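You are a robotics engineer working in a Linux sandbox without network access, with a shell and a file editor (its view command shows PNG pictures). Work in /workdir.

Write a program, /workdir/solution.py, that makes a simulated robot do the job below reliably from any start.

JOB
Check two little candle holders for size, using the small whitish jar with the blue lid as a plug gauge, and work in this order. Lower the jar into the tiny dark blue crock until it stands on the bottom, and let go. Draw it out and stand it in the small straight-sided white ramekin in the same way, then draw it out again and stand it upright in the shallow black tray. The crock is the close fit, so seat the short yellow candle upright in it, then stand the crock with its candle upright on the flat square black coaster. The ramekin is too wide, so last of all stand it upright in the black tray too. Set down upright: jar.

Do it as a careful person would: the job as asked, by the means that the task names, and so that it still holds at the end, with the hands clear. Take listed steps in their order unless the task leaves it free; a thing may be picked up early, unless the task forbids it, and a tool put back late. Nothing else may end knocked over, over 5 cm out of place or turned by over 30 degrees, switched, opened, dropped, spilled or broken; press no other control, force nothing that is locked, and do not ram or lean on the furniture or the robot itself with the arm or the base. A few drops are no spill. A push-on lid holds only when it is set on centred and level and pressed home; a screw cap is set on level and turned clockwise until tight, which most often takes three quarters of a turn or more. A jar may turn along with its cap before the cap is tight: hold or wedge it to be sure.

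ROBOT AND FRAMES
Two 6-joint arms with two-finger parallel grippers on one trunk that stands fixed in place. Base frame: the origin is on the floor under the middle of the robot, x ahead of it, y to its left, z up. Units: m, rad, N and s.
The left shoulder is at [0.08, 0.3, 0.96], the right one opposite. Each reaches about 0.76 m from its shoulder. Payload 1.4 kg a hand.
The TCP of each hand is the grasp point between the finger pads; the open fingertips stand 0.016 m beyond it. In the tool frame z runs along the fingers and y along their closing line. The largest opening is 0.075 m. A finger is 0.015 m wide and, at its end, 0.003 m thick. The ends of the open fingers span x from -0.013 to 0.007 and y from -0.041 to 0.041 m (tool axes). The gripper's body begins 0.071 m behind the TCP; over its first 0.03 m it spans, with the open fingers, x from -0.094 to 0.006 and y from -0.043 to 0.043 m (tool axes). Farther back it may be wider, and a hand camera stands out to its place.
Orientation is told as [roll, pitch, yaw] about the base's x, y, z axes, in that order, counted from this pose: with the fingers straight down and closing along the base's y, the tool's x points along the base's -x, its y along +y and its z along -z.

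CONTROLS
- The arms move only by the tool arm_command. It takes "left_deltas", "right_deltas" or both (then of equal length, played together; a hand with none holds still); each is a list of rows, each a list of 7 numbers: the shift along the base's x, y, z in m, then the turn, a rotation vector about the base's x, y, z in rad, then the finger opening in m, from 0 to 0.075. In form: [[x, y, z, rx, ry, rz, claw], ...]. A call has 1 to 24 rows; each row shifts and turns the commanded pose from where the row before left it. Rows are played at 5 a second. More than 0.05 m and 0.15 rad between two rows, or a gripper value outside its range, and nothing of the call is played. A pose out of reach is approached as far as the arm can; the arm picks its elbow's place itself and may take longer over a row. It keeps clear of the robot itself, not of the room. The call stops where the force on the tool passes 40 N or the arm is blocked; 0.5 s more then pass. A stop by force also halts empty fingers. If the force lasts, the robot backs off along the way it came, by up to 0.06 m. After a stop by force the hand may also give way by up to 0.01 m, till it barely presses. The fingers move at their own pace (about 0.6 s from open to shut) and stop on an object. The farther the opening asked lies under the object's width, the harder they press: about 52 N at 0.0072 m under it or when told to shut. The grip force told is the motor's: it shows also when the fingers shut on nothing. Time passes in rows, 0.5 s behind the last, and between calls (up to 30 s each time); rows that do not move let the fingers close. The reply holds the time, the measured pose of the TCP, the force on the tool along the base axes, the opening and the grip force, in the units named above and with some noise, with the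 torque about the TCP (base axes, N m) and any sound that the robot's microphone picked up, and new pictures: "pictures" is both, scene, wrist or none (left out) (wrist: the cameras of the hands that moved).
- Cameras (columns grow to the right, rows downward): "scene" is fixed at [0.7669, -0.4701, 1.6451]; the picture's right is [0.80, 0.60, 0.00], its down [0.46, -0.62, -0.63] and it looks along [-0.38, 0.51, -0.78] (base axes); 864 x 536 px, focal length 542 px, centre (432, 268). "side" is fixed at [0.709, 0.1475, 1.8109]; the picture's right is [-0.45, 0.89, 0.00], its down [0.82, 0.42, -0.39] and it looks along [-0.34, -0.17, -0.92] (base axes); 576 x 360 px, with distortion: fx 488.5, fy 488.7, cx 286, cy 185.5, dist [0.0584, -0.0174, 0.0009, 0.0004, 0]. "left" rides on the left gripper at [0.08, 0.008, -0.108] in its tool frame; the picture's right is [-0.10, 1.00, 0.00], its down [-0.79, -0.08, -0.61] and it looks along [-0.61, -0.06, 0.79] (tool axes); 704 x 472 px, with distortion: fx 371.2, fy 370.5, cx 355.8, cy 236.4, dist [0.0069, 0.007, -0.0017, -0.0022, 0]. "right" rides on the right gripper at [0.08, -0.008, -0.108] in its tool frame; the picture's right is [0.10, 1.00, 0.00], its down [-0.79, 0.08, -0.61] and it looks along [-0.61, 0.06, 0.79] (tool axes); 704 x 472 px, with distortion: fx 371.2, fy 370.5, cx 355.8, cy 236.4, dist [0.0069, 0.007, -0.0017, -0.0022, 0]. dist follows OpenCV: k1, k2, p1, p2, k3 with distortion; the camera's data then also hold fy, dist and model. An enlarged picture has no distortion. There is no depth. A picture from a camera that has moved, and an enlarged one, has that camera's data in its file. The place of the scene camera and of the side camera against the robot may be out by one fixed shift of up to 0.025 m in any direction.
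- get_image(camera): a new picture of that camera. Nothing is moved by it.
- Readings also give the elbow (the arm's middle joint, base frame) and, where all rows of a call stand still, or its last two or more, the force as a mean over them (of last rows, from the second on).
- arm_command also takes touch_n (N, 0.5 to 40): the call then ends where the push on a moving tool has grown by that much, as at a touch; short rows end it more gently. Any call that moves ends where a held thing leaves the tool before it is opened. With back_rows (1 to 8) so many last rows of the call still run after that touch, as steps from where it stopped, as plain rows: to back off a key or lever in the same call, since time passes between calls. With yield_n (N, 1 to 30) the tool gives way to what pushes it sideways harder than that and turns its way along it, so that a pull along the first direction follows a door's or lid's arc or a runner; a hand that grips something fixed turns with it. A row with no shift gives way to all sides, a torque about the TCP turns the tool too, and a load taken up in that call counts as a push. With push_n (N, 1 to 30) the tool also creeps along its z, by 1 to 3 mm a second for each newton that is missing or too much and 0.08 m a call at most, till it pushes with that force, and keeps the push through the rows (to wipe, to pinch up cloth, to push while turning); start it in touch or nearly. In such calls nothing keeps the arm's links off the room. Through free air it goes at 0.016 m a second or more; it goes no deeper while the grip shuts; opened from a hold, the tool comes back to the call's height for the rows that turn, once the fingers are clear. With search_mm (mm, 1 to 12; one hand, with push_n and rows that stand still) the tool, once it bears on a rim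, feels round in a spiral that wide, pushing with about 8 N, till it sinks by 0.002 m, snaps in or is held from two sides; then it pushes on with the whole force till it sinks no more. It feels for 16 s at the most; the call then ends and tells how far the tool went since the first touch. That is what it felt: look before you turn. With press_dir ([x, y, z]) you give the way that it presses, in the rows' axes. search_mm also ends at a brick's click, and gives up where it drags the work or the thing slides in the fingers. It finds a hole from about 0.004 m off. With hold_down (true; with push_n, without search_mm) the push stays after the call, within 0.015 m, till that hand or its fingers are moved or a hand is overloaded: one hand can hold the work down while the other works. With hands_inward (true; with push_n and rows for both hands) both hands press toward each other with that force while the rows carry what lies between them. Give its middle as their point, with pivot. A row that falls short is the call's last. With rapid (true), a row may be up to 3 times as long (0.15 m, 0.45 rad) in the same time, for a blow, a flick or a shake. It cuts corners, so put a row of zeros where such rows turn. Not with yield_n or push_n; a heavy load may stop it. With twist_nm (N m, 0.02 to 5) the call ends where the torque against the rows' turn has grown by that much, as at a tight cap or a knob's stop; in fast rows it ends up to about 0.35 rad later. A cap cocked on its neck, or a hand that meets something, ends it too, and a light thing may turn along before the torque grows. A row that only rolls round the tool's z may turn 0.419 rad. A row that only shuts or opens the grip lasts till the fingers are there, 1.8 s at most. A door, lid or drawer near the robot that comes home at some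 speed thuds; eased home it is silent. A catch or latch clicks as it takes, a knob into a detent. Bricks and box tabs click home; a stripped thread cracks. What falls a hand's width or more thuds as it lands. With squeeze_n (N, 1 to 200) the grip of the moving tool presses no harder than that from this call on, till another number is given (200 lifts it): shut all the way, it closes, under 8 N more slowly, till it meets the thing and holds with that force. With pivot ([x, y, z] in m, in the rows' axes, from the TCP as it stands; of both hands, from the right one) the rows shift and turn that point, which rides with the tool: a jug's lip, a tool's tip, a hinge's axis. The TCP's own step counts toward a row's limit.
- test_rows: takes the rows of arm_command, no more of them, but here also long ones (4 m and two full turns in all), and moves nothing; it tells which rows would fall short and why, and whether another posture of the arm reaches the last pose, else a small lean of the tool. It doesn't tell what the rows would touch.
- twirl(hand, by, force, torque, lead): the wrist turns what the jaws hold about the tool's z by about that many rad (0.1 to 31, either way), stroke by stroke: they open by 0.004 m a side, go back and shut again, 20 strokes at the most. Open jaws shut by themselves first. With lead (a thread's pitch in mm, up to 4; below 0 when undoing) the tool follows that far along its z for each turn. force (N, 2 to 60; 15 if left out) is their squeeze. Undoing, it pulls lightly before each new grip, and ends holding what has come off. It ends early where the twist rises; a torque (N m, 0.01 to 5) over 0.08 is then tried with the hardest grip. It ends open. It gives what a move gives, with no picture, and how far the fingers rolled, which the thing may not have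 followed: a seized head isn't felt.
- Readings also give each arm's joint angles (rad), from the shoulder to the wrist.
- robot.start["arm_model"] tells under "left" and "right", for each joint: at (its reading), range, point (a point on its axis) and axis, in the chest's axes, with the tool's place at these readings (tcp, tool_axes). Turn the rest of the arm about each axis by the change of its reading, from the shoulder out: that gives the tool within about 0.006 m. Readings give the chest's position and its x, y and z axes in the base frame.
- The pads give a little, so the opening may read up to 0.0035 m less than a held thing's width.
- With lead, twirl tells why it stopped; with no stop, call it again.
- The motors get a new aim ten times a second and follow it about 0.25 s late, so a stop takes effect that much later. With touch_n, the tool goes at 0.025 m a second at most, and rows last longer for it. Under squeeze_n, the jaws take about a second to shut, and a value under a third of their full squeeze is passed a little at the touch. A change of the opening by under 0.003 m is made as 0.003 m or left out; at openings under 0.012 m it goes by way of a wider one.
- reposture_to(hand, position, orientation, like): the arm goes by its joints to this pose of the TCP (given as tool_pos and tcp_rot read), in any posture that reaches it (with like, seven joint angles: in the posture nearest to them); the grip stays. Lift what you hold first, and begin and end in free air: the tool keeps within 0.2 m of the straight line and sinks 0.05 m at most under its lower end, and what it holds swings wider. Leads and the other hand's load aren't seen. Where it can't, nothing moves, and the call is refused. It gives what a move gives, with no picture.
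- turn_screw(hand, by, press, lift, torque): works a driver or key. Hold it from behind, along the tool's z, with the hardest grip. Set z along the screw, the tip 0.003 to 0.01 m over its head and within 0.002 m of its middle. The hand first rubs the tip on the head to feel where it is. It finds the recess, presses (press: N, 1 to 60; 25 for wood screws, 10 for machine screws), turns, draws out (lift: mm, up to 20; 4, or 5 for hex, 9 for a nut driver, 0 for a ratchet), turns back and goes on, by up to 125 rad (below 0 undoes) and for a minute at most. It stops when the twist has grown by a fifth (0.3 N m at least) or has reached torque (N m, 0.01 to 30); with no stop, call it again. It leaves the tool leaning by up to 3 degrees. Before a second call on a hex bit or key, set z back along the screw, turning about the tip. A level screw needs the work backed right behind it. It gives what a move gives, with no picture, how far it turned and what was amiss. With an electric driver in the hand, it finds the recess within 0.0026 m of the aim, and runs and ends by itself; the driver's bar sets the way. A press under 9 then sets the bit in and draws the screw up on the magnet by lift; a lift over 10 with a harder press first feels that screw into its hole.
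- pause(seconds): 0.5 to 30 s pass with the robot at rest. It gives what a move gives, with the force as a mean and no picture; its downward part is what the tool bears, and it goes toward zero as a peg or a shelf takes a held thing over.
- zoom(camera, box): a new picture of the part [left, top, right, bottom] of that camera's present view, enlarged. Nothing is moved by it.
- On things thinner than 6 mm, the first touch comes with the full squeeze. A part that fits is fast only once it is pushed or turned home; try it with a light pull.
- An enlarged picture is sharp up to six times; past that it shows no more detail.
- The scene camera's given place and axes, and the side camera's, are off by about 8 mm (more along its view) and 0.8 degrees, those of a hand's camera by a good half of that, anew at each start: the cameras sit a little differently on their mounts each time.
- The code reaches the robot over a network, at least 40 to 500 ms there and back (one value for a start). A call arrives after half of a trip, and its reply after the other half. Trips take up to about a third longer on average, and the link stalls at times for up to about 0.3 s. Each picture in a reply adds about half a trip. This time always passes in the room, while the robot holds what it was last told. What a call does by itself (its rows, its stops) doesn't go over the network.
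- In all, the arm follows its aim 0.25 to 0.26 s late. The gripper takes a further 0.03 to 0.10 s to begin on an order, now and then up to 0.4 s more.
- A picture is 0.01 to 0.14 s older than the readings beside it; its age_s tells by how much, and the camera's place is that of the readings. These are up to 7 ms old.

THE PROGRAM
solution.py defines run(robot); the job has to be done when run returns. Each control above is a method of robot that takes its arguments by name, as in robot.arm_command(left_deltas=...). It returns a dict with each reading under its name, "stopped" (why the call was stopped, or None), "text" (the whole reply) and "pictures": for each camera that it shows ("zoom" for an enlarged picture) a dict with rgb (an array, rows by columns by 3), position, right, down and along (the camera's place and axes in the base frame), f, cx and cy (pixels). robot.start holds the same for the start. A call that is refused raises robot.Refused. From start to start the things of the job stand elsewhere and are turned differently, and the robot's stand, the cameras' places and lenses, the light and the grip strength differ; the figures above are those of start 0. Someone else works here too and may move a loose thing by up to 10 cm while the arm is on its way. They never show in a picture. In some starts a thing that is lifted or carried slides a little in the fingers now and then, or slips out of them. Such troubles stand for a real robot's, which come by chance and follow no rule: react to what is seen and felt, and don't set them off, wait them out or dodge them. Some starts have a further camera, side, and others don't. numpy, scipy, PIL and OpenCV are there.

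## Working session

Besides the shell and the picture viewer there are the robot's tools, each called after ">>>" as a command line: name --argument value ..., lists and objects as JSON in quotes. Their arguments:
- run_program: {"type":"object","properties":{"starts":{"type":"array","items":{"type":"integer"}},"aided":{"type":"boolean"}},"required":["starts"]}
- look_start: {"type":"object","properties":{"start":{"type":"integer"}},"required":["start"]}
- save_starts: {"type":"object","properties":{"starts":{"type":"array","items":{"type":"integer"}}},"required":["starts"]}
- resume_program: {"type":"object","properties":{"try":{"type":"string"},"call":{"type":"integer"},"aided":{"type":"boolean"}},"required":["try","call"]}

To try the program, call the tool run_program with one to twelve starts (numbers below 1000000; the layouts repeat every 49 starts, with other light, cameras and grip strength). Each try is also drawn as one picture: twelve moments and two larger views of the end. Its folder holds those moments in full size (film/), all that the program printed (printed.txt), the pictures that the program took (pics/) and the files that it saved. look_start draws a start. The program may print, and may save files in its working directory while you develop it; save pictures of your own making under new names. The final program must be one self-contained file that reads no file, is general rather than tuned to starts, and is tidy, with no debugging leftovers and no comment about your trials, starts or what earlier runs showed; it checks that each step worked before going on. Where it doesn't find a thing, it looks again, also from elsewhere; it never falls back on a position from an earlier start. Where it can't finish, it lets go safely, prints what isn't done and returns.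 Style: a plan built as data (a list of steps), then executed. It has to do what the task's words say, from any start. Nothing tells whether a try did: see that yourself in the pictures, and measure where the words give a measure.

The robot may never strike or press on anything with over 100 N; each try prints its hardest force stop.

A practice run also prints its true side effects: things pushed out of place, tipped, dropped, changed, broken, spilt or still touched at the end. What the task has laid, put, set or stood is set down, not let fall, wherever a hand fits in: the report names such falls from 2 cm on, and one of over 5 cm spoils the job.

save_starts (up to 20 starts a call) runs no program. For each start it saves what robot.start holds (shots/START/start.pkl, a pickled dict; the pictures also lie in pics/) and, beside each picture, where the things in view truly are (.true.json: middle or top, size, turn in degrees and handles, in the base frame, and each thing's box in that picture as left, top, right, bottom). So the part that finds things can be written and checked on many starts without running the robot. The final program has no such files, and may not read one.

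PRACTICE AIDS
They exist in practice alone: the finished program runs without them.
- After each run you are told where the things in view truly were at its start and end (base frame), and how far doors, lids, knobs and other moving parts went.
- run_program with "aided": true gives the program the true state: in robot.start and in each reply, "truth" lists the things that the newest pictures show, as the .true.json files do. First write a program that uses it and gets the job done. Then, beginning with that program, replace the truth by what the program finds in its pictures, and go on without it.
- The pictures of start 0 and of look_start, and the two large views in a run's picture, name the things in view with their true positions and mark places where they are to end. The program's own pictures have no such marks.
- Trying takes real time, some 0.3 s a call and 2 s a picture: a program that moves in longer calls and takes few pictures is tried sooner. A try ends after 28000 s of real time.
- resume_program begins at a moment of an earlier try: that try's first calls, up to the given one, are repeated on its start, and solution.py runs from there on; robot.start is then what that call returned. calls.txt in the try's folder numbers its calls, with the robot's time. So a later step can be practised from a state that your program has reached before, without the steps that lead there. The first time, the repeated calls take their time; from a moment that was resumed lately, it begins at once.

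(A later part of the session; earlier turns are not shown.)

```bash
cd /workdir; cat src/1_shapes.py src/2_vision.py
```

```text
"""Checks two candle holders with a jar as plug gauge, then puts candle, crock and ramekin in their places.

The fixed cameras give a rough map of the things. Each hand's camera then fits models of them to the edges
in its pictures, which tells where the hand truly is and how the held thing sits in it. Lengths are in
metres and angles in radians; a pose is a 4 x 4 matrix.
"""
from collections import namedtuple
from contextlib import suppress

import cv2
import numpy as np
from scipy.spatial.transform import Rotation

Step = namedtuple('Step', 'thing onto leave_room_for', defaults=[None])

PLAN = [
    Step('jar', 'crock'),
    Step('jar', 'ramekin'),
    Step('jar', 'tray', leave_room_for='ramekin'),
    Step('candle', 'crock'),
    Step('crock', 'coaster'),
    Step('ramekin', 'tray'),
]

TABLE = 0.88
UP = np.array([0., 0., 1.])


class Setback(Exception):
    """Something did not go as expected; the step is taken up again from a fresh look."""


# ---------------------------------------------------------------- poses

def turn(vector):
    vector = np.array(vector, float)
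    if vector.ndim == 1:
        return cv2.Rodrigues(vector)[0]
    return Rotation.from_rotvec(vector.reshape(-1, 3)).as_matrix().reshape(vector.shape + (3,))


def twist_between(start, end):
    """The shift and the turn, along the base's axes, from one pose to another."""
    return np.r_[(end - start)[:3, 3], Rotation.from_matrix(end[:3, :3] @ start[:3, :3].T).as_rotvec()]


def frame(position=(0, 0, 0), axes=np.eye(3)):
    pose = np.zeros(np.broadcast_shapes(np.shape(position)[:-1], np.shape(axes)[:-2]) + (4, 4))
    pose[..., :3, :3], pose[..., :3, 3], pose[..., 3, 3] = axes, position, 1
    return pose


def inverse(pose):
    axes = np.swapaxes(pose[..., :3, :3], -1, -2)
    return frame(-(axes @ pose[..., :3, 3:])[..., 0], axes)


def apply(pose, points):
    """The points moved by a pose, or by each of a stack of poses."""
    origin = pose[:3, 3] if pose.ndim == 2 else pose[..., None, :3, 3]
    return np.asarray(points) @ np.swapaxes(pose[..., :3, :3], -1, -2) + origin


def twisted(pose, twist, about=np.zeros(3)):
    """The pose shifted and turned along the outer axes; `about` is the centre of the turn in its own frame."""
    twist = np.asarray(twist, float)
    axes = turn(twist[..., 3:]) @ pose[..., :3, :3]
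    return frame(pose[..., :3, 3] + twist[..., :3] + (pose[..., :3, :3] - axes) @ about, axes)


def spin(angle):
    return frame(axes=turn(np.multiply.outer(angle, UP)))


def shifted(pose, shift):
    return frame(pose[..., :3, 3] + shift, pose[..., :3, :3])


def dot(a, b):
    return (a * b).sum(-1)


def angle_between(a, b, axis):
    return np.arctan2(dot(np.cross(a, b), axis), dot(a, b))


def unit(vector):
    return vector / np.maximum(np.linalg.norm(vector, axis=-1, keepdims=True), 1e-12)


def ramp(value, zero, one):
    return np.clip((value - zero) / (one - zero), 0, 1)


def lean(pose):
    return np.arccos(np.clip(pose[2, 2], -1, 1))


def bearing(pose):
    """The direction, seen from above, in which the pose leans."""
    return np.arctan2(pose[1, 2], pose[0, 2])


def upright(pose):
    return lean(pose) < 0.17


def inverted(pose):
    return lean(pose) > np.pi - 0.35


def mm(values):
    return np.array(values, float) / 1000


# ---------------------------------------------------------------- the things

BLUE, YELLOW, WHITE, DARK, GREY, WOOD = range(6)


class Shape:
    """A profile of (radius, height) corners, in mm, swept round an axis or round a rectangular core.

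    `creases` are the corners that show as lines, and `paint` gives the colour of the band after a corner.
    """

    def __init__(self, profile, sides, creases, paint, core=(0, 0)):
        self.profile, self.core, self.paint = mm(profile), mm(core), paint
        self.rim, self.height = self.profile.max(0)
        self.floor = self.profile[-1, 1]
        self.depth, self.bore = self.height - self.floor, self.profile[-3, 0]
        self.radius = self.rim + np.linalg.norm(self.core)
        self.middle = UP * self.height / 2
        if self.core.any():
            quarter = np.linspace(0, np.pi / 2, sides // 4)
            angles = np.concatenate([quarter + k * np.pi / 2 for k in range(4)])
            hubs = np.repeat([[1, 1], [-1, 1], [-1, -1], [1, -1]], sides // 4, 0) * self.core
        else:
            angles, hubs = np.arange(sides) * 2 * np.pi / sides, np.zeros((sides, 2))
        ring = np.c_[np.cos(angles), np.sin(angles)]
        self.grid = grid = np.array([np.c_[hubs * (r > 0) + r * ring, np.full(sides, z)] for r, z in self.profile])
        corners = np.c_[[[1, 1], [-1, 1], [-1, -1], [1, -1]] * (self.core + self.rim + 0.012), np.zeros(4)]
        border = np.linspace(corners, np.roll(corners, 1, 0), 6, endpoint=False).reshape(-1, 3)
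        self.surround = border if self.core.any() else border[:0]
        self.after = after = np.roll(grid, -1, 1)
        self.areas = np.cross(after[1:] - grid[:-1], grid[1:] - after[:-1])
        face = np.arange((len(grid) - 1) * sides).reshape(-1, sides)
        rings = np.arange(1, len(grid) - 1)
        self.ends = np.r_[np.stack([grid[1:-1], after[1:-1]], 2).reshape(-1, 2, 3),
                          np.stack([grid[1:-2], grid[2:-1]], 2).reshape(-1, 2, 3)]
        self.faces = np.r_[np.stack([face[:-1], face[1:]], 2).reshape(-1, 2),
                           np.stack([np.roll(face, 1, 1)[1:-1], face[1:-1]], 2).reshape(-1, 2)]
        self.crease = np.r_[np.repeat(np.isin(rings, creases), sides), np.zeros((len(rings) - 1) * sides, bool)]
        section = np.zeros((int(self.height * 4000) + 12, int(self.rim * 4000) + 12), np.uint8)
        flats = 1 if self.core.any() else np.cos(np.pi / sides)
        cv2.fillPoly(section, [np.round(self.profile * [flats, 1] * 4000 + [0, 4]).astype(np.int32)], 1)
        self.section = cv2.erode(section, np.ones((3, 3), np.uint8)).astype(bool)

    def lowest(self, place):
        return apply(place, self.grid.reshape(-1, 3))[:, 2].min()

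    def toppled(self, count, tilt=np.pi / 2):
        """Poses in which the thing lies or leans over the origin, in so many directions."""
        pose = frame(axes=turn([0, tilt, 0])) @ frame(-self.middle)
        return spin(np.arange(count) * 2 * np.pi / count) @ shifted(pose, -UP * self.lowest(pose))

    def off_axis(self, points):
        beyond = np.maximum(np.abs(points[..., :2]) - self.core, 0)
        return np.hypot(beyond[..., 0], beyond[..., 1])

    def distance(self, points):
        """Roughly how far the points lie from the thing; only a tray counts as open on top."""
        off, z = self.off_axis(points), points[..., 2]
        aside, above = off - self.rim, np.maximum(z - self.height, -z)
        if self.core.any() and self.depth:
            inside = np.minimum(np.hypot(self.inset(points), np.maximum(above, 0)), z - self.floor)
            return np.where(off < self.profile[-2, 0], inside, np.hypot(np.maximum(aside, 0), np.maximum(above, 0)))
        return np.hypot(np.maximum(aside, 0), np.maximum(above, 0)) + np.minimum(np.maximum(aside, above), 0)

    def inset(self, points):
        """How far inside the edge of the floor the points lie, seen from above."""
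        inward = np.maximum((self.core - np.abs(points[..., :2])).min(-1), 0)
        return self.profile[-2, 0] - self.off_axis(points) + inward

    def hides(self, points, eye):
        """Which of the points this shape hides from the eye, all in its own frame."""
        way = unit(eye - points)
        size = np.hypot(self.radius, self.height / 2)
        nearest = np.einsum('ij,ij->i', self.middle - points, way)
        near = np.linalg.norm(points + way * nearest[:, None] - self.middle, axis=1) < size
        steps = np.maximum(nearest[near] - size, 0.001)[:, None] + np.arange(0, 2 * size, 0.0015)
        probes = points[near, None] + way[near, None] * steps[..., None]
        rows, cols = self.section.shape
        solid = self.section[np.clip(np.round(probes[..., 2] * 4000).astype(int) + 4, 0, rows - 1),
                             np.minimum(np.round(self.off_axis(probes) * 4000).astype(int), cols - 1)]
        hidden = np.zeros(len(points), bool)
        hidden[near] = (solid & (steps < np.linalg.norm(eye - points[near], axis=1)[:, None])).any(1)
        return hidden

    def edges(self, eye, count):
        """Points on the outlines and creases that face the eye, and the edge's direction at each."""
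        facing = np.einsum('ijk,ik->ij', self.areas.reshape(-1, 3)[self.faces], eye - self.ends.mean(1)) > 0
        ends = self.ends[(facing[:, 0] != facing[:, 1]) | (self.crease & facing.all(1))]
        total = np.cumsum(np.linalg.norm(ends[:, 1] - ends[:, 0], axis=1))
        at = np.arange(0.5, count) * total[-1] / count
        k = np.searchsorted(total, at)
        way = unit(ends[k, 1] - ends[k, 0])
        points = ends[k, 1] - way * (total[k] - at)[:, None]
        seen = ~self.hides(points, eye)
        return points[seen], way[seen]

    def spots(self, eye, count):
        """Points on the coloured faces that the eye sees, and the colour of each."""
        paint = np.array([self.paint.get(band, -1) for band in range(len(self.areas))])
        shown = np.maximum(np.einsum('ijk,ijk->ij', self.areas, eye - self.grid[1:]), 0) * (paint >= 0)[:, None]
        total = np.cumsum(shown)
        band, side = np.unravel_index(np.searchsorted(total, np.arange(0.5, count) * total[-1] / count), shown.shape)
        s, t = np.random.default_rng(0).uniform(0.15, 0.85, (2, count, 1))
        low, high = (self.grid[b, side] * (1 - s) + self.after[b, side] * s for b in (band, band + 1))
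        points = np.r_[low * (1 - t) + high * t, self.surround]
        colours = np.r_[paint[band], np.full(len(self.surround), WOOD)]
        seen = ~self.hides(points, eye) & (colours >= 0)
        return points[seen], colours[seen]


SHAPES = {
    'crock': Shape([(0, 0), (22.2, 0), (25.1, 2.1), (27.85, 54.5), (25.7, 56), (23.7, 54.5), (22, 6), (0, 6)],
                   32, [3, 5], {2: BLUE, 3: BLUE, 4: BLUE, 5: BLUE}),
    'ramekin': Shape([(0, 0), (36.1, 0), (36.1, 35.3), (32, 38.2), (27.7, 35.3), (27.7, 8), (0, 8)],
                     32, [2, 4], {2: WHITE, 3: WHITE, 4: WHITE}),
    'jar': Shape([(0, 0), (19, 0), (21.2, 2.6), (21.2, 57.6), (18, 62.9), (18.6, 63), (18.6, 74.6), (0, 74.6)],
                 12, [5, 6], {5: BLUE, 6: BLUE}),
    'candle': Shape([(0, 0), (20, 0), (20, 49.5), (0, 49.5)], 12, [2], {1: YELLOW, 2: YELLOW}),
    'tray': Shape([(0, 0), (9, 0), (11.5, 2.7), (12, 23.5), (10.5, 24.4), (9, 23.5), (8, 3.6), (0, 3.6)],
                  16, [], {2: DARK, 3: DARK, 4: DARK, 5: DARK, 6: GREY}, core=(98, 53)),
    'coaster': Shape([(0, 0), (4.8, 0), (4.8, 6.4), (1.2, 7.8), (0, 7.8)], 12, [], {3: DARK}, core=(40, 40)),
}


# ---------------------------------------------------------------- pictures

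DIRECTIONS = 12
UNKNOWN = 0.25
Match = namedtuple('Match', 'quality shown edges tint')


class View:
    """A picture with its camera. Points and poses are given in the camera's frame."""

    def __init__(self, picture, enlarged=False):
        self.enlarged = enlarged
        u, _, v = np.linalg.svd(np.c_[picture['right'], picture['down'], picture['along']])
        self.pose = frame(picture['position'], u @ v)
        self.focal = np.array([picture['f'], picture.get('fy', picture['f'])])
        self.centre = np.array([picture['cx'], picture['cy']]) - 0.5
        self.dist = picture.get('dist', np.zeros(5))
        self.size = np.array(picture['rgb'].shape[1::-1])
        smooth = cv2.GaussianBlur(picture['rgb'].astype(np.float32) / 255, (0, 0), 0.8)
        self.lab = cv2.cvtColor(smooth, cv2.COLOR_RGB2Lab)
        self.bright = np.percentile(self.lab[::4, ::4, 0], 85)
        self.contrast = np.float32([1, 1.5, 1.5]) * np.float32(np.clip(80 / self.bright, 1, 2))
        self.blocked = np.zeros(self.size[::-1], np.uint8)
        self.stacks = {}

    def pixels(self, points):
        xy = np.clip(points[..., :2] / np.maximum(points[..., 2:], 1e-4), -3, 3)
        k1, k2, p1, p2, _ = self.dist
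        x, y = xy[..., 0], xy[..., 1]
        r2 = np.minimum(x * x + y * y, 2)
        gain = 1 + k1 * r2 + k2 * r2 * r2
        bent = np.stack([x * gain + 2 * p1 * x * y + p2 * (r2 + 2 * x * x),
                         y * gain + 2 * p2 * x * y + p1 * (r2 + 2 * y * y)], -1)
        return bent * self.focal + self.centre

    def usable(self, pixels):
        inside = ((pixels > 2) & (pixels < self.size - 3)).all(-1)
        at = np.clip(np.round(pixels).astype(int), 0, self.size - 1)
        return inside & (self.blocked[at[..., 1], at[..., 0]] == 0)

    def colours(self, pixels):
        if not pixels.size:
            return np.zeros(pixels.shape[:-1] + (3,))
        flat = pixels.reshape(len(pixels), -1, 2).astype(np.float32)
        found = cv2.remap(self.lab, flat, None, cv2.INTER_LINEAR, borderMode=cv2.BORDER_REPLICATE)
        return found.reshape(pixels.shape[:-1] + (3,))

    def likeness(self, lab):
        """How much each colour looks blue, yellow, white, dark, grey and like wood, from 0 to 1."""
        light = lab[..., 0] / self.bright
        red, warm = lab[..., 1] / (lab[..., 0] + 16), lab[..., 2] / (lab[..., 0] + 16)
        return np.array([ramp(warm, 0.02, -0.1),
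                         ramp(warm - 1.2 * red, 0.26, 0.38),
                         ramp(warm, 0.24, 0.15) * ramp(warm, -0.15, -0.05) * ramp(light, 0.35, 0.55),
                         ramp(light, 0.85, 0.6) * ramp(np.abs(warm), 0.22, 0.12),
                         ramp(np.abs(warm), 0.2, 0.12),
                         ramp(light, 0.4, 0.6) * ramp(warm, 0.06, 0.14)])

    def stack(self, shrink):
        """Maps at a reduced size: the edges in each direction, then the colours."""
        if shrink not in self.stacks:
            small = cv2.resize(self.lab, None, fx=1 / shrink, fy=1 / shrink, interpolation=cv2.INTER_AREA)
            gx, gy = (cv2.Sobel(small * self.contrast, -1, dx, 1 - dx) / 8 for dx in (1, 0))
            xx, xy, yy = (gx * gx).sum(2), (gx * gy).sum(2), (gy * gy).sum(2)
            angles = (np.arange(DIRECTIONS, dtype=np.float32) * np.pi / DIRECTIONS)[:, None, None]
            c, s = np.cos(angles), np.sin(angles)
            energy = np.sqrt(np.maximum(xx * c * c + 2 * xy * c * s + yy * s * s, 0))
            lead = np.maximum(energy - 2 * np.roll(energy, DIRECTIONS // 2, 0), 0)
            edges = [(e + cv2.dilate(e, np.ones((3, 3), np.uint8))) / 2 for e in lead / (lead + 3)]
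            blocked = cv2.resize(self.blocked, small.shape[1::-1], interpolation=cv2.INTER_NEAREST) > 0
            maps = np.where(blocked, UNKNOWN, np.concatenate([edges, self.likeness(small)])).astype(np.float32)
            self.stacks[shrink] = np.pad(maps, ((0, 0), (1, 1), (1, 1)), constant_values=UNKNOWN)
        return self.stacks[shrink]

    def lookup(self, pixels, layers, shrink):
        maps = self.stack(shrink)
        at = np.clip(np.round((pixels + 0.5) / shrink + 0.5).astype(int), 0, np.array(maps.shape[:0:-1]) - 1)
        return maps[layers, at[..., 1], at[..., 0]]

    def nearest_edge(self, pixels, along, reach):
        """The normal at each pixel, the offset along it to the likeliest edge within reach, and a trust in it."""
        across = along[:, ::-1] * [1, -1]
        steps = np.arange(-np.ceil(reach) - 2, np.ceil(reach) + 2.1, 0.5)
        lines = (pixels[:, None, None] + across[:, None, None] * steps[:, None, None]
                 + along[:, None, None] * np.arange(-2, 3)[:, None])
        profile = self.colours(lines).mean(2) * self.contrast
        slope = np.linalg.norm(profile[:, 2:] - profile[:, :-2], axis=2)
        left, mid, right, steps = slope[:, :-2], slope[:, 1:-1], slope[:, 2:], steps[2:-2]
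        peak = (mid >= left) & (mid > right) & self.usable(lines[:, 2:-2, 2])
        merit = np.where(peak, np.sqrt(mid) * np.exp(-0.5 * (steps / (0.7 * reach)) ** 2), 0)
        rows, best = np.arange(len(pixels)), merit.argmax(1)
        a, b, c = left[rows, best], mid[rows, best], right[rows, best]
        offset = steps[best] + 0.25 * np.clip((c - a) / np.maximum(2 * b - a - c, 1e-6), -1, 1)
        return across, offset, np.where(merit[rows, best] > 0, ramp(b, 0, 5) ** 2, 0)


def uncovered(points, items, skip):
    """Which points (in the camera's frame) none of the (shape, pose) items hides, but for the one skipped."""
    free = points[:, 2] > 0.02
    for k, (shape, pose) in enumerate(items):
        if k != skip and free.any():
            back = inverse(pose)
            free[free] = ~shape.hides(apply(back, points[free]), back[:3, 3])
    return free


def outline(view, items, k, count=260):
    """The edge points of item k that no item hides: in its own frame, as pixels, and their direction there."""
    shape, pose = items[k]
    points, way = shape.edges(inverse(pose)[:3, 3], count)
    free = uncovered(apply(pose, points), items, k)
    pixels = view.pixels(apply(pose, points[free]))
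    return points[free], pixels, unit(view.pixels(apply(pose, points[free] + way[free] * 1e-4)) - pixels)


def pattern(view, items, wanted, count=120):
    """What to look for in the maps of a view to find the wanted items: points, map layers and weights."""
    points, layers, weights = [], [], []
    for k in wanted:
        shape, pose = items[k]
        edge, _, along = outline(view, items, k, count)
        spots, paint = shape.spots(inverse(pose)[:3, 3], count // 3)
        free = uncovered(apply(pose, spots), items, k)
        normal = np.round(np.arctan2(-along[:, 0], along[:, 1]) / np.pi * DIRECTIONS).astype(int) % DIRECTIONS
        points += [apply(pose, edge), apply(pose, spots[free])]
        layers += [normal, DIRECTIONS + paint[free]]
        weights += [np.full(len(edge), 0.65 / max(len(edge), 1)), np.full(free.sum(), 0.35 / max(free.sum(), 1))]
    return np.concatenate(points), np.concatenate(layers), np.concatenate(weights) / len(wanted)


def resemblance(view, items, shrink):
    """How much the picture, at a reduced size, looks as if the first of the items were there."""
    points, layers, weights = pattern(view, items, [0], 75)
    return view.lookup(view.pixels(points), layers, shrink) @ weights


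def peaks(score, count, spacing=7):
    rows, cols = np.nonzero(score >= cv2.dilate(score, np.ones((spacing, spacing), np.uint8)))
    return [(score[rows[k], cols[k]], rows[k], cols[k]) for k in np.argsort(-score[rows, cols])[:count]]


def slide(view, items, wanted, angle, stretches, count):
    """The shifts of the wanted items, across the view and along it, that lay them best on the picture."""
    shrink = 2 if angle < 0.12 else 3
    points, layers, weights = pattern(view, items, wanted)
    shape, pose = items[wanted[0]]
    middle = apply(pose, shape.middle)
    steps = np.arange(-int(angle * view.focal[0] / shrink), int(angle * view.focal[0] / shrink) + 1) * shrink
    shifts = np.stack(np.meshgrid(steps, steps), -1)
    found = []
    for stretch in stretches:
        pixels = view.pixels(points + middle * stretch)
        score = np.array([view.lookup(pixels + row[:, None], layers, shrink) @ weights for row in shifts], np.float32)
        for merit, row, col in peaks(score, count):
            across = np.r_[shifts[row, col] / view.focal, 0] * middle[2] * (1 + stretch)
            found.append((merit, middle * stretch + across))
    return [shift for _, shift in sorted(found, key=lambda entry: -entry[0])[:count]]


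def sweep(view, camera, group, poses, box, count):
    """Where in a box of the table a group of items, turned as one of the poses, looks likeliest."""
    back, size = inverse(camera), group[0][0].radius
    step = np.clip(size / 15, 0.0025, 0.0075)
    centres = [np.array([x, y, 0]) for x in np.arange(box[0] + 0.06, box[1] + 0.06, 0.12)
               for y in np.arange(box[2] + 0.06, box[3] + 0.06, 0.12)]
    side = np.arange(-0.06, 0.06, step)
    tile = np.stack([*np.meshgrid(side, side), np.zeros((len(side),) * 2)], -1)
    found = []
    for centre in centres:
        middle = apply(back, centre + UP * TABLE)
        if (np.abs(view.pixels(middle) / view.size - 0.5) > 0.6).any():
            continue
        shrink = max(1, int(round(view.focal[0] * step / middle[2] / 1.3)))
        moves = tile @ back[:3, :3].T
        for k, pose in enumerate(poses):
            items = [(shape, back @ shifted(pose, centre) @ seat) for shape, seat in group]
            points, layers, weights = pattern(view, items, range(len(items)), 75)
            tint = layers >= DIRECTIONS

            def merits(moves, part):
                pixels = view.pixels(moves[..., None, :] + points[part])
                return view.lookup(pixels, layers[part], shrink) @ weights[part]

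            if k == 0 and merits(2 * moves, tint).max() < 0.15 * weights[tint].sum():
                break
            score = merits(moves, tint)
            likely = score > 0.45 * weights[tint].sum()
            score[likely] += merits(moves[likely], ~tint)
            found += [(merit, shifted(pose, centre + tile[row, col]))
                      for merit, row, col in peaks(score.astype(np.float32), 2)]
    chosen = []
    for _, pose in sorted(found, key=lambda entry: -entry[0]):
        rivals = [other for other in chosen if np.linalg.norm((pose - other)[:2, 3]) < 0.4 * size + 0.01 * lean(pose)]
        if len(chosen) < count and len(rivals) < 4 and all(pose[:3, 2] @ other[:3, 2] < 0.85 for other in rivals):
            chosen.append(pose)
    return chosen


def settle(misses, x, sigma, trust, reach):
    """One robust least-squares step on parameters x with priors of width sigma round zero."""
    miss = misses(x)
    slopes = np.array([(misses(x + d) - miss) * 1e3 for d in np.diag(sigma * 1e-3)]).T
    step, scale = np.zeros(len(x)), max(0.25 * reach, 0.5)
    for width in (2, 1.4, 1, 1):
        weight = trust / (1 + ((miss + slopes @ step) / (width * scale)) ** 2) ** 2 / (1 + 2 * scale) ** 2
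        normal = slopes.T @ (slopes * weight[:, None]) + np.eye(len(x))
        step = -np.linalg.solve(normal, slopes.T @ (weight * miss) + x / sigma)
    return x + step * sigma, np.linalg.inv(normal)


def fit(view, scene, wanted, sigma, reaches, start=None):
    """The parameters x that lay the wanted ones of the items `scene(x)` on the edges in the picture.

    Their covariance, in units of sigma, comes second.
    """
    sigma = np.asarray(sigma, float)
    x, doubt = np.zeros(len(sigma)) if start is None else np.array(start, float), np.eye(len(sigma))
    for reach in reaches:
        items = scene(x)
        lines = [outline(view, items, k) for k in wanted]
        pixels, along = (np.concatenate([line[part] for line in lines]) for part in (1, 2))
        seen = view.usable(pixels)
        if seen.sum() < 5:
            break
        across, offset, trust = view.nearest_edge(pixels[seen], along[seen], reach)

        def misses(x):
            items = scene(x)
            points = np.concatenate([apply(items[k][1], line[0]) for k, line in zip(wanted, lines)])
            return np.einsum('ij,ij->i', view.pixels(points[seen]) - pixels[seen], across) - offset

        x, doubt = settle(misses, x, sigma, trust, reach)
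    return x, doubt


def share_shown(view, items, k):
    shape, pose = items[k]
    return view.usable(outline(view, items, k, 80)[1]).sum() / max(len(shape.edges(inverse(pose)[:3, 3], 80)[0]), 1)


def match(view, items, k):
    """How well item k agrees with the picture in edges and colour, and what share of its edges can be seen."""
    shape, pose = items[k]
    _, pixels, along = outline(view, items, k)
    seen = view.usable(pixels)
    if seen.sum() < 10:
        return Match(0, 0, 0, 0)
    _, offset, trust = view.nearest_edge(pixels[seen], along[seen], 3)
    spots, paint = shape.spots(inverse(pose)[:3, 3], 120)
    spots = apply(pose, spots)
    free = uncovered(spots, items, k) & view.usable(view.pixels(spots))
    tint = 1
    if free.sum() > 5:
        likeness = view.likeness(view.colours(view.pixels(spots[free])))[paint[free], np.arange(free.sum())]
        around = paint[free] == WOOD
        tint = np.prod([ramp(likeness[part].mean(), 0.05, full) for part, full in ((~around, 0.5), (around, 0.75))
                        if part.any()])
    edges = np.mean(np.sqrt(trust) * ramp(np.abs(offset), 1.8, 0.8))
    return Match(edges * tint, share_shown(view, items, k), edges, tint)


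def seek(view, scene, wanted, sigma, start):
    """Like `fit`, but searches all of the picture that sigma allows for the wanted items."""
    def middle(x):
        shape, pose = scene(x)[wanted[0]]
        return apply(pose, shape.middle)

    here = middle(start)
    slopes = np.array([(middle(start + d) - here) * 1e3 for d in np.diag(sigma * 1e-3)]).T
    along = np.linalg.norm(unit(here) @ slopes) / np.linalg.norm(here)
    across = np.linalg.norm(np.cross(unit(here), slopes.T)) / np.linalg.norm(here)
    stretches = np.arange(-int(50 * along), int(50 * along) + 1) * 0.05
    shifts = [np.zeros(3)] + slide(view, scene(start), wanted, np.clip(2.5 * across, 0.04, 0.35), stretches, 3)
    reaches = (24, 18, 14, 11, 8, 5, 3, 2) if len(wanted) > 2 else (8, 5, 3, 2)
    tries = [fit(view, scene, wanted, sigma, reaches, start + sigma * (np.linalg.pinv(slopes) @ shift))[0]
             for shift in shifts]

    def merit(x):
        agreements = [match(view, scene(x), k) for k in wanted]
        return sum(one.quality * min(1, 0.5 + 2 * one.shown) for one in agreements) - 0.004 * np.sum((x / sigma) ** 2)

    return max(tries, key=merit)
```

```bash
cd /workdir; cat src/3_arm.py src/4_bench.py
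```

```text
# ---------------------------------------------------------------- the arms

DOWN = np.diag([-1., 1., -1.])
OPEN, EMPTY = 0.075, 0.02
SQUEEZE, TOUCH = 35, 20
GIVE = 0.028
UPPER_ARM, FOREARM, ELBOW_CRANK, WRIST_LINK, SHOULDER_OUT = 0.264, 0.2524, 0.24, 0.0739, 0.02
WRIST = mm([-44, 0, -166.4])
FINGER = mm([(6, 31, -63), (6, 24.7, -53.4), (5.5, 7.5, -11.2), (5.5, 2.75, 15.9), (-0.3, 0.5, 18.6),
             (-10.9, -0.2, 10.9), (-50.3, 2.1, -34.2), (-85, 2, -72)])
PALM = mm([(6, -70, -62), (6, 70, -62), (6, 70, -110), (6, -70, -110)])
# How far the readings may be out: at each joint, by the map's own shift and turn, and by what varies with posture.
FLAWS = np.r_[0.015, 0.02, 0.025, 0.04, 0.04, 0.04, [0.012] * 3, 0.008, 0.008, 0.015, [0.003] * 3, [0.01] * 3]
Posture = namedtuple('Posture', 'angles axes points spare')


def both_fingers(points, opening):
    return [(points + [0, opening / 2, 0]) * [1, side, 1] for side in (-1, 1)]


class OpenFingers:
    """The edges of the open fingers, as an item that can be fitted to the hand's own picture."""

    def __init__(self):
        lines = [(finger[k], finger[k + 1] - finger[k], np.linspace(0.12, end, count))
                 for finger in both_fingers(FINGER, OPEN)
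                 for k, end, count in ((1, 0.88, 48), (2, 0.88, 24), (4, 0.88, 15), (5, 0.7, 48))]
        self.points = np.concatenate([start + way * t[:, None] for start, way, t in lines])
        self.ways = np.concatenate([np.tile(unit(way), (len(t), 1)) for _, way, t in lines])

    def edges(self, eye, count):
        return self.points, self.ways

    def spots(self, eye, count):
        return np.zeros((0, 3)), np.zeros(0, int)


class Hand:
    """One arm. `read` is the tool's pose as the motors tell it, and `pose` where it truly is on the map."""

    def __init__(self, robot, side):
        self.robot, self.side = robot, side
        model = robot.start['arm_model'][side]
        self.limits = np.delete(model['range'], 2, 0)
        self.base = robot.start['chest position'] + np.r_[model['point'][0][:2], model['point'][1][2]]
        self.order, self.load = OPEN, {}
        self.read = self.opening = self.parked = self.last_view = None
        self.forget_bearings()
        self.take_readings(robot.start)
        self.mount = self.told_mount = inverse(self.read) @ View(robot.start['pictures'][side]).pose

    @property
    def held(self):
        return next(iter(self.load), None)

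    @property
    def laden(self):
        return bool(self.load) and self.opening > EMPTY

    def forget_bearings(self):
        self.flaws, self.doubt, self.looks = np.zeros(len(FLAWS)), np.diag(FLAWS ** 2), 0

    def take_readings(self, reply):
        axes = Rotation.from_euler('xyz', reply[self.side + '_tcp_rot']).as_matrix() @ DOWN
        before, self.read = self.read, frame(reply[self.side + '_tool_pos'], axes)
        self.opening = reply[self.side + '_opening']
        if before is not None:
            travel = np.linalg.norm(twist_between(before, self.read) * [1, 1, 1, 0.25, 0.25, 0.25])
            kept = np.where(np.arange(len(FLAWS)) < 12, np.exp(-travel / 20), np.exp(-travel / 0.4))
            self.flaws *= kept
            self.doubt = self.doubt * np.outer(kept, kept) + np.diag(FLAWS ** 2 * (1 - kept ** 2))

    def posture(self, tools):
        """The joints that give each pose of the tool, and roughly how far it could go on before a limit."""
        x, z = tools[..., :3, 0], tools[..., :3, 2]
        wrist = tools[..., :3, 3] + tools[..., :3, :3] @ WRIST
        out = unit((wrist - self.base) * [1, 1, 0])
        across = np.cross(UP, out)
        hinge = unit(np.cross(across, z))
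        link = np.cross(hinge, across)
        shoulder, knuckle = self.base + SHOULDER_OUT * out, wrist - WRIST_LINK * link
        span = np.linalg.norm(knuckle - shoulder, axis=-1, keepdims=True)
        lift = np.arccos(np.clip((UPPER_ARM ** 2 + span ** 2 - FOREARM ** 2) / (2 * UPPER_ARM * span), -1, 1))
        upper = (np.cos(lift) * (knuckle - shoulder) + np.sin(lift) * np.cross(knuckle - shoulder, across)) / span
        elbow = shoulder + UPPER_ARM * upper
        angles = np.stack([np.arctan2(out[..., 1], out[..., 0]), angle_between(UP, upper, across),
                           angle_between(upper, knuckle - elbow, across) + ELBOW_CRANK,
                           angle_between(knuckle - elbow, link, across) - ELBOW_CRANK,
                           angle_between(link, z, hinge) + np.pi / 2, angle_between(hinge, x, z)], -1)
        play = np.minimum(angles - self.limits[:, 0], self.limits[:, 1] - angles)[..., [0, 1, 3, 4, 5]].min(-1)
        play = np.minimum(play, self.limits[2, 1] - angles[..., 2])
        return Posture(angles, np.stack(np.broadcast_arrays(UP, across, across, across, hinge, z), -2),
                       np.stack(np.broadcast_arrays(self.base, shoulder, elbow, knuckle, wrist, wrist), -2),
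                       np.minimum(UPPER_ARM + FOREARM - span[..., 0], 0.1 * (play - 0.06)))

    def by_joints(self, start, end, shares):
        """The poses of the tool while all joints turn evenly from one pose to another."""
        first, last = self.posture(np.array([start, end])).angles
        angles = first + np.outer(shares, last - first) + [0, 0, -ELBOW_CRANK, ELBOW_CRANK, -np.pi / 2, 0]
        links = [[SHOULDER_OUT, 0, 0], UPPER_ARM * UP, FOREARM * UP, WRIST_LINK * UP, np.zeros(3), -WRIST]
        tools = frame(self.base)
        for angle, axis, link in zip(angles.T, np.eye(3)[[2, 1, 1, 1, 0, 2]], links):
            tools = tools @ frame(axes=turn(np.outer(angle, axis))) @ frame(link)
        return tools

    def limbs(self, tool):
        """Points along the middle of the arm, from the shoulder to the fingers."""
        joints = np.r_[self.posture(tool).points[1:5], apply(tool, mm([(-20, 0, -80), (-5, 0, -20)]))]
        return np.linspace(joints[:-1], joints[1:], 10).reshape(-1, 3)

    def leverage(self, tools):
        """The twist of the tool that each of the flaws gives."""
        joints, tip = self.posture(tools), tools[..., None, :3, 3]
        by_joint = np.concatenate([np.cross(joints.axes, tip - joints.points), joints.axes], -1)
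        local = np.broadcast_to(np.eye(6), by_joint.shape)
        by_map = local.copy()
        by_map[..., 3:, :3] = np.cross(np.eye(3), tip - [0.5, 0, TABLE])
        return np.swapaxes(np.concatenate([by_joint, by_map, local], -2), -1, -2)

    @property
    def pose(self):
        return twisted(self.read, self.leverage(self.read) @ self.flaws)

    def as_read(self, tools, rounds=3):
        """What the motors will read when the tool truly has these poses."""
        read = tools
        for _ in range(rounds):
            read = twisted(tools, -self.leverage(read) @ self.flaws)
        return read

    def spread(self):
        """A matrix that turns six unit deviations into the twist by which the tool may be off `pose`."""
        leverage = self.leverage(self.read)
        return np.linalg.cholesky(leverage @ self.doubt @ leverage.T + np.diag([3e-4] * 3 + [1e-3] * 3) ** 2)

    def learn(self, deviations, doubt):
        """Takes in a measurement of the tool's true pose, given in the units of `spread`."""
        gain = self.doubt @ self.leverage(self.read).T @ np.linalg.inv(self.spread()).T
        seen = twisted(self.pose, self.spread() @ deviations)
        self.flaws += gain @ deviations
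        self.flaws[12:] += twist_between(self.pose, seen)
        self.doubt -= gain @ (np.eye(6) - doubt) @ gain.T
        self.looks += 1

    def command(self, rows, **options):
        """Plays rows of six numbers; tells whether they ran to their end."""
        for first in range(0, len(rows), 24):
            deltas = [[*map(float, row), self.order] for row in rows[first:first + 24]]
            reply = self.robot.arm_command(**{self.side + '_deltas': deltas}, **options)
            self.take_readings(reply)
            if self.load and not self.laden:
                raise Setback(f'the {self.held} has slipped out of the fingers')
            if reply['stopped'] or 'out of reach' in reply['text']:
                return False
        return True

    def follow(self, tools, stride=0.025, **options):
        """Moves through poses on the map."""
        self.parked, rows, last = None, [], self.read
        for tool in self.as_read(np.array(tools)):
            step = twist_between(last, tool)
            count = int(max(np.linalg.norm(step[:3]) / stride, np.linalg.norm(step[3:]) / 0.13)) + 1
            rows, last = rows + [step / count] * count, tool
        return self.command(rows, **options)

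    def gap_to(self, tool):
        twist = twist_between(self.pose, tool)
        return np.linalg.norm(twist[:3] * [1, 1, 0.6]) + 0.05 * np.linalg.norm(twist[3:])

    def go(self, tool, within=0.0015, stride=0.012, **options):
        """Moves straight to a pose on the map, and makes up for what the soft joints fall short by."""
        twist, stops, lag = twist_between(self.pose, tool), 0, np.zeros(3)
        if self.gap_to(tool) > 0.004:
            share = max(1 - 0.008 / max(np.linalg.norm(twist[:3]), 1e-6), 0.5)
            stops += not self.follow([twisted(self.pose, twist * share)], stride, **options)
        for _ in range(4 if within > 0.001 else 7):
            if self.gap_to(tool) > within and stops < 2 and np.linalg.norm(lag) < GIVE:
                stops += not self.follow([tool], stride, **options)
                lag += (tool - self.pose)[:3, 3]
        if self.gap_to(tool) > (0.01 if np.linalg.norm(lag) < GIVE else within):
            self.command([[*-lag / 4, 0, 0, 0]] * 4)
            raise Setback(f'the {self.side} hand was held up')

    def rear(self):
        """Raises the arm from the shoulder, which the limits of the other joints cannot hinder."""
        joints = self.posture(self.read)
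        shoulder, swings = frame(joints.points[1]), frame(axes=turn(np.outer([-0.08, -0.16], joints.axes[1])))
        self.follow(shoulder @ swings @ inverse(shoulder) @ self.pose)

    def lower_onto(self, level):
        """Sinks until the load bears on a floor at about this height, and then eases off."""
        idle = 0
        for _ in range(10):
            before = self.read[2, 3]
            self.command([[0, 0, -0.003, 0, 0, 0]] * 2, touch_n=TOUCH)
            idle = idle + 1 if before - self.read[2, 3] < 0.0015 else 0
            above = (self.pose @ self.load[self.held])[2, 3] - level
            if idle > (0 if above < 0.0035 else 2):
                break
        self.command([[0, 0, 0.004, 0, 0, 0]] * max(idle, 1))
        if above > 0.007:
            raise Setback(f'the {self.held} does not go down')

    def grip(self, opening):
        self.order = opening
        self.command(np.zeros((6 if opening == 0 else 4, 6)), squeeze_n=SQUEEZE)

    def view(self):
        """A new picture from the hand's camera, with the hand itself masked."""
        view = View(self.robot.get_image(camera=self.side)['pictures'][self.side])
        self.read = view.pose @ inverse(self.told_mount)
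        if not self.looks and not self.load and self.opening > OPEN - 0.002:
            self.find_mount(view)
        for part in both_fingers(np.r_[FINGER, mm([(6, 31, -85)])], self.opening) + [PALM]:
            cv2.fillPoly(view.blocked, [np.round(view.pixels(apply(inverse(self.mount), part))).astype(np.int32)], 1)
        view.blocked = cv2.dilate(view.blocked, np.ones((7, 7), np.uint8))
        self.last_view = view
        return view

    def find_mount(self, view):
        """Finds how the camera truly sits on the hand, from where the fingers show in its picture."""
        fingers, sigma = OpenFingers(), np.array([0.003, 0.003, 0.005, 0.005, 0.005, 0.005])

        def scene(x):
            return [(fingers, inverse(self.told_mount @ twisted(np.eye(4), x)))]

        shifts = np.mgrid[-10:10.1:1, -10:10.1:1, -16:16.1:2].reshape(3, -1).T / 1000
        points, layers, weights = pattern(view, scene(np.zeros(6)), [0])
        score = view.lookup(view.pixels(points[::3] - shifts[:, None]), layers[::3], 3) @ weights[::3]
        tries = [fit(view, scene, [0], sigma, (6, 4, 3, 2, 2), np.r_[shift, 0, 0, 0])[0]
                 for shift in shifts[np.argsort(-score)[:60:4]]]
        self.mount = inverse(scene(max(tries, key=lambda x: match(view, scene(x), 0).quality))[0][1])


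# ---------------------------------------------------------------- the map of the things

AREA = (0.05, 0.89, -0.6, 0.72)
HOLDERS = ['crock', 'ramekin', 'coaster', 'tray']
SNUG = HOLDERS[:2]
SURE = {'ramekin': 0.7, 'crock': 0.58, 'candle': 0.74, 'jar': 0.66, 'tray': 0.58, 'coaster': 0.76}
SURE_ENLARGED, SURE_TOGETHER = 0.6, 0.5
SLIDES = mm([0, 12, 24, 36])
LEANS, WEDGE_LEANS = np.radians([65, 40, 115]), np.radians([35, 55, 90])
YAWS = {'tray': np.arange(20) * np.pi / 20, 'coaster': np.arange(6) * np.pi / 12}
WICK = mm(np.mgrid[-3:3.1:0.4, -3:3.1:0.4, 50:53.1:1.5].reshape(3, -1).T)


def alike(place, other):
    return np.linalg.norm((place - other)[:3, 3]) < 0.02 and place[:3, 2] @ other[:3, 2] > 0.9


class Bench:
    """Where the things are that are not in a hand.

    A thing in `refuted` has gone astray and may have toppled; its entry lists where it was sought in vain.
    """

    def __init__(self, robot, hands):
        self.robot, self.hands, self.places, self.refuted, self.leniency = robot, hands, {}, {}, 0
        self.first_view = self.last_view = View(robot.start['pictures']['scene'])
        self.camera = self.first_view.pose

    def holder(self, name, place):
        """What the thing is in or on if it is at this place; None for the table."""
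        for other in HOLDERS[HOLDERS.index(name) + 1 if name in HOLDERS else 0:]:
            if other in self.places:
                shape, there = SHAPES[other], self.places[other]
                middle = apply(inverse(there) @ place, SHAPES[name].middle)
                if shape.inset(middle) > 0 and (upright(there) or 0 < middle[2] < shape.height):
                    return other

    def level(self, holder):
        return self.places[holder][2, 3] + SHAPES[holder].floor if holder else TABLE

    def wedged(self, name, place):
        """Whether the thing, at this place, is caught aslant in the mouth of a standing holder."""
        holder = self.holder(name, place)
        return holder in SNUG and upright(self.places[holder]) and abs(place[2, 2]) < 0.9

    def rested(self, name, place):
        """The place brought down onto what is under it, and straightened if it is nearly upright."""
        holder = self.holder(name, place)
        level = self.level(holder)
        if upright(place):
            place = frame(place[:3, 3]) @ spin(np.arctan2(place[1, 0], place[0, 0]))
        elif self.wedged(name, place):
            cos, sin = abs(place[2, 2]), np.sin(lean(place))
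            sunk = 2 * (SHAPES[holder].bore - SHAPES[name].rim * cos) * cos / sin
            level += max(SHAPES[holder].depth - sunk, 0)
< truncated lines 293-321 >
... not go along with the named one."""
        return {other: SHAPES[other].distance(apply(inverse(there), points)).min()
                for other, there in self.places.items() if other not in self.group(name)}

    def possible(self, name, place):
        """Whether the thing can be at this place, given where the others are."""
        shape, holder = SHAPES[name], self.holder(name, place)
        if holder in SNUG:
            fits = (shape.radius < SHAPES[holder].rim - 0.005 and upright(self.places[holder])
                    and (self.rested(name, place) - place)[2, 3] < 0.012)
        else:
            fits = not holder or name not in YAWS
        gaps = self.gaps(name, apply(place, 0.4 * shape.middle + 0.6 * shape.grid.reshape(-1, 3)))
        return fits and (name in HOLDERS or all(gap > 0 for other, gap in gaps.items() if other != holder))

    def novelty(self, name, place):
        """From 0 to 1, how far this place looks otherwise than at first; it has to if the thing has toppled there."""
        axis = np.outer(np.linspace(0.2, 1.8, 9), SHAPES[name].middle)
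        pixels = self.first_view.pixels(apply(inverse(self.camera) @ place, axis))
        change = (self.last_view.colours(pixels) - self.first_view.colours(pixels)) * self.first_view.contrast
        return ramp(ramp(np.linalg.norm(change, axis=1), 4, 10).mean(), 0.1, 0.4)

    def misgiving(self, name, place):
        """What speaks against a sighting: it was refuted before, is far from the last one, or leans on nothing."""
        way = np.linalg.norm((place - self.places.get(name, place))[:2, 3])
        room = min(self.gaps(name, apply(place, SHAPES[name].grid.reshape(-1, 3))).values(), default=1)
        return (0.1 * sum(alike(place, other) for other in self.refuted.get(name, ())) + 0.15 * ramp(way, 0.2, 0.35)
                + 0.3 * ramp(abs(np.sin(2 * lean(place))), 0.3, 0.5) * ramp(room, 0.006, 0.012))

    def unsteady(self, name):
        return name in self.refuted and name not in YAWS

    def missed(self, name):
        """Notes that the thing is not where the map has it, and returns the setback."""
        if name in self.places:
            self.refuted.setdefault(name, []).append(self.places[name])
        return Setback(f'the {name} is not where it should be')

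    def put(self, group, place):
        self.places.update({name: place @ seat for name, seat in group.items()})

    def scene_view(self, about=None):
        """A new picture from the scene camera, with the arms and their loads masked; enlarged if about a point."""
        back, whole = inverse(self.camera), self.first_view
        if about is None:
            view = self.last_view = View(self.robot.get_image(camera='scene')['pictures']['scene'])
        else:
            middle = apply(back, about)
            half = whole.size / 2 / np.clip(middle[2] / whole.focal[0] / 0.0005, 2, 6)
            centre = np.clip(whole.pixels(middle), half, whole.size - half)
            box = np.r_[centre - half, centre + half].astype(int).tolist()
            view = View(self.robot.zoom(camera='scene', box=box)['pictures']['zoom'], enlarged=True)
        for hand in self.hands:
            loads = [apply(hand.pose @ seat, SHAPES[name].middle) for name, seat in hand.load.items()]
            for point in apply(back, [*hand.limbs(hand.pose), *loads]):
                centre = tuple(np.round(view.pixels(point)).astype(int).tolist())
                cv2.circle(view.blocked, centre, int(0.045 * view.focal[0] / max(point[2], 0.1)), 1, -1)
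        return view

    def examine(self, view, camera, group, place):
        """How well a group of things shows near a place, and where it fits the picture best."""
        name, back = next(iter(group)), inverse(camera)
        shape, snug = SHAPES[name], self.holder(name, place) in SNUG and not self.wedged(name, place)
        others = {n: p for n, p in self.places.items() if n not in group}

        def scene(x):
            return ([(SHAPES[n], back @ twisted(place, x, shape.middle) @ seat) for n, seat in group.items()]
                    + [(SHAPES[n], back @ p) for n, p in others.items()])

        def judge(tipping, reaches):
            sigma = [0.02, 0.02, 1e-4 if snug else 0.015, tipping, tipping, 0.2]
            x, _ = fit(view, scene, range(len(group)), sigma, reaches)
            agreements, found = [match(view, scene(x), k) for k in range(len(group))], twisted(place, x, shape.middle)
            quality = agreements[0].edges * max(one.tint for one in agreements) * min(1, agreements[0].shown + 0.45)
            ray = apply(found, shape.middle) - camera[:3, 3]
            found = shifted(found, ray * (shape.lowest(place) - shape.lowest(found)) / ray[2])
            return quality * self.possible(name, found) * (upright(found) or self.novelty(name, found)), found

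        wide, narrow = (12, 9, 6, 4, 3, 2, 2), (5, 4, 3, 2, 2)
        ways = [(1e-4, wide if view.enlarged or shape.core.any() else narrow)] + [(1e-4, narrow)] * view.enlarged
        if self.unsteady(name) and not snug:
            ways.append((0.2, ways[0][1]))
        return max((judge(*way) for way in ways), key=lambda entry: entry[0])

    def wedgings(self, view, camera, name, holder):
        """The likeliest places at which the thing may be caught aslant in the holder."""
        back, there = inverse(camera), self.places[holder]
        poses = np.concatenate([SHAPES[name].toppled(24, tilt) for tilt in WEDGE_LEANS])
        places = [self.rested(name, shifted(pose, there[:3, 3] + 0.025 * pose[:3, 2] * pose[2, 2])) for pose in poses]
        shrink = int(0.003 * view.focal[0] / np.linalg.norm((back @ there)[:3, 3])) + 1

        def unlikeness(place):
            return -resemblance(view, [(SHAPES[name], back @ place), (SHAPES[holder], back @ there)], shrink)

        return sorted(places, key=unlikeness)[:3]

    def sightings(self, view, camera, name, box):
        """The likeliest places for the thing in a box of the table, each with its quality; the best comes first."""
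        group, shape, on_table = self.group(name), SHAPES[name], frame(UP * TABLE)
        items = [(SHAPES[n], seat) for n, seat in group.items()]
        guesses = sweep(view, camera, items, on_table @ spin(YAWS.get(name, np.zeros(1))), box, 5)
        holders = [holder for holder in SNUG if holder in self.places and name not in HOLDERS]
        guesses += [self.places[holder] for holder in holders]
        if self.unsteady(name):
            guesses += [place for holder in holders for place in self.wedgings(view, camera, name, holder)]
            box = self.around(self.places[name], 0.24) if box is AREA else box
            guesses += [self.places[name], *sweep(view, camera, items, on_table @ shape.toppled(24), box, 10)]
            if view.enlarged:
                poses = on_table @ np.concatenate([shape.toppled(16, tilt) for tilt in LEANS])
                guesses += sweep(view, camera, items, poses, box, 6)
            if name == 'jar':
                guesses += sweep(view, camera, items, on_table @ shape.toppled(1, np.pi), box, 3)
        found = [self.examine(view, camera, group, self.rested(name, guess)) for guess in guesses]
        found = [(quality - self.misgiving(name, place), place) for quality, place in found]
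        return sorted(found, key=lambda entry: -entry[0])

    def hunt(self, name, leads):
        """The best sighting of a thing that may have toppled, in enlarged parts of the scene camera's view."""
        best, searched = (0, None), []
        for lead in leads:
            middle = apply(lead, SHAPES[name].middle)
            if best[0] < 0.8 and len(searched) < 4 and all(np.abs(middle - other).max() > 0.08 for other in searched):
                view = self.scene_view(about=middle)
                quality, place = self.sightings(view, self.camera, name, self.around(lead, 0.12))[0]
                if quality > best[0]:
                    best = quality, self.wick_up(view, place) if name == 'candle' else place
                searched.append(middle)
        return best

    def find(self, view, camera, name, box, least):
        """Searches a box of the table for the thing, and puts it on the map if it shows well enough."""
        found = self.sightings(view, camera, name, box)
        quality, place = found[0] if found else (0, None)
        if self.unsteady(name):
            leads = [place for quality, place in found if quality > 0.3]
            leads = leads[:1] + [self.places[name]] + leads[1:] if camera is self.camera else leads[:1]
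            closer, enough = self.hunt(name, leads), SURE_ENLARGED + (least - SURE[name]) / 2
            if closer[0] > enough or camera is self.camera:
                (quality, place), least = closer, enough
        if quality >= least:
            self.put(self.group(name), self.rested(name, place))
        return quality >= least

    def wick_up(self, view, place):
        """The candle's place, turned end for end if the picture shows that its wick is at the other end."""
        ends = [place, place @ twisted(np.eye(4), [0, 0, 0, np.pi, 0, 0], SHAPES['candle'].middle)]
        for near, far in ends, ends[::-1]:
            if unit(apply(inverse(near), self.camera[:3, 3]))[2] > 0.33:
                colours = view.colours(view.pixels(apply(inverse(self.camera) @ near, WICK))) * view.contrast
                return near if np.linalg.norm(colours - np.median(colours, 0), axis=1).max() > 12 else far
        return place

    @staticmethod
    def around(place, reach):
        return np.repeat(place[:2, 3], 2) + [-reach, reach - 0.001] * 2

    def watch(self, view, camera, names, anywhere=False):
        """Brings the places of the things up to date; returns those that the picture does not show.

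        A thing is sought near its place on the map, unless it has none, or is astray and `anywhere` is set.
        """
        unseen = []
        for name in names:
            if self.tucked_away(name):
                if anywhere:
                    self.find(view, camera, name, AREA, 1)
                continue
            box, least = AREA, SURE[name] - self.leniency
            if name in self.places and not (anywhere and name in self.refuted):
                group, place = self.group(name), self.places[name]
                quality, found = self.examine(view, camera, group, place)
                if quality >= (SURE_TOGETHER if len(self.group(self.carrier(name))) > 1 else SURE[name]):
                    if np.linalg.norm(twist_between(place, found) * [1, 1, 0, 0, 0, SHAPES[name].core[0]]) > 0.009:
                        self.put(group, self.rested(name, found))
                    continue
                box, least = self.around(place, 0.12), max(SURE[name], quality + 0.15)
            if not self.find(view, camera, name, box, least):
                unseen.append(name)
        return unseen

    def level_camera(self, view):
        """Corrects the scene camera's height and slant from the sizes and shapes of the things on the table."""
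        names = list(self.places)

        def places(x):
            return [twisted(self.places[n], [a, b, 0, 0, 0, c]) for n, (a, b, c) in zip(names, x[6:].reshape(-1, 3))]

        def scene(x):
            back = inverse(twisted(self.camera, x[:6]))
            return [(SHAPES[n], back @ place) for n, place in zip(names, places(x))]

        x, _ = fit(view, scene, range(len(names)), [0.011] * 3 + [0.008] * 3 + [0.2] * 3 * len(names), (5, 4, 3, 2, 2))
        self.camera, self.places = twisted(self.camera, x[:6]), dict(zip(names, places(x)))

    def look(self, hand, name, loose=False, close=False):
        """Takes a picture with the hand, and corrects the hand's pose, its load and the map by it.

        The named thing has to show in it, unless it is too `close` for that. If `loose`, it is not taken
        to stand level on anything.
        """
        view, pose, spread = hand.view(), hand.pose, hand.spread()
        back = inverse(pose @ hand.mount)
        near = [n for n, place in self.places.items() if n == name or self.within_view(view, n, back @ place)]
        root = self.carrier(name)
        seats, names, held = hand.load, list(hand.load) + near, len(hand.load)
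        plays = [[0.004, 0.004, 0.006, 0.08, 0.08, 0.2] if (loose and n == name) or self.unsteady(n)
                 else [0.003, 0.003, 0.0003, 0.001, 0.001, 0.02 if n in YAWS else 0.2] for n in near]
        sigma = np.concatenate([np.ones(6), [0.004, 0.001, 0.004, 0.015, 0.06, 0.015, 0.2], *plays])

        def load(x):
            slip = twisted(np.eye(4), x[6:12])
            return {n: slip @ seat @ spin(x[12]) for n, seat in seats.items()}

        def places(x):
            return {n: twisted(self.places[n], t, SHAPES[n].middle) for n, t in zip(near, x[13:].reshape(-1, 6))}

        def scene(x):
            back = inverse(twisted(pose, spread @ x[:6]) @ hand.mount)
            return ([(SHAPES[n], inverse(hand.mount) @ seat) for n, seat in load(x).items()]
                    + [(SHAPES[n], back @ place) for n, place in places(x).items()])

        x = np.zeros(len(sigma))
        target = [names.index(n) for n in self.group(root) if n in names and not self.tucked_away(n)]
        if held:
            tries = []
            for slide in SLIDES:
                start = np.r_[x[:6], -slide * pose[2, :3], x[9:]]
                tries.append(seek(view, scene, range(held), sigma * (1 + slide / 0.02), start))
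                if match(view, scene(tries[-1]), 0).edges > 0.8:
                    break
            seats = load(max(tries, key=lambda x: sum(match(view, scene(x), 0)[::2])))
        if near and not hand.looks:
            x = seek(view, scene, sorted(range(len(names)), key=lambda k: -share_shown(view, scene(x), k)), sigma, x)
        elif target and close and share_shown(view, scene(x), target[0]) < 0.25:
            name = None
        elif target:
            x = seek(view, scene, target, sigma, x)
        x, _ = fit(view, scene, range(len(names)), sigma, (8, 5, 3), x)
        agreeing = [k for k in range(len(names)) if k < held or k in target or match(view, scene(x), k).quality > 0.4]
        x, doubt = fit(view, scene, agreeing, sigma, (3, 2, 2), x) if agreeing else (x, np.eye(len(x)))
        if not hand.looks and len(agreeing) < 2:
            raise Setback(f'the {hand.side} hand cannot take its bearings')
        for n in filter(None, (hand.held, name)):
            if match(view, scene(x), names.index(n)).edges < 0.57 - self.leniency:
                raise self.missed(n)
        hand.learn(x[:6], doubt[:6, :6])
        hand.load = load(x)
        self.places.update(places(x))

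    @staticmethod
    def within_view(view, name, pose):
        middle = apply(pose, SHAPES[name].middle)
        margin = view.focal[0] * SHAPES[name].radius / max(middle[2], 0.05)
        return middle[2] > 0.03 and (np.abs(view.pixels(middle) - view.size / 2) < view.size / 2 + margin).all()
```

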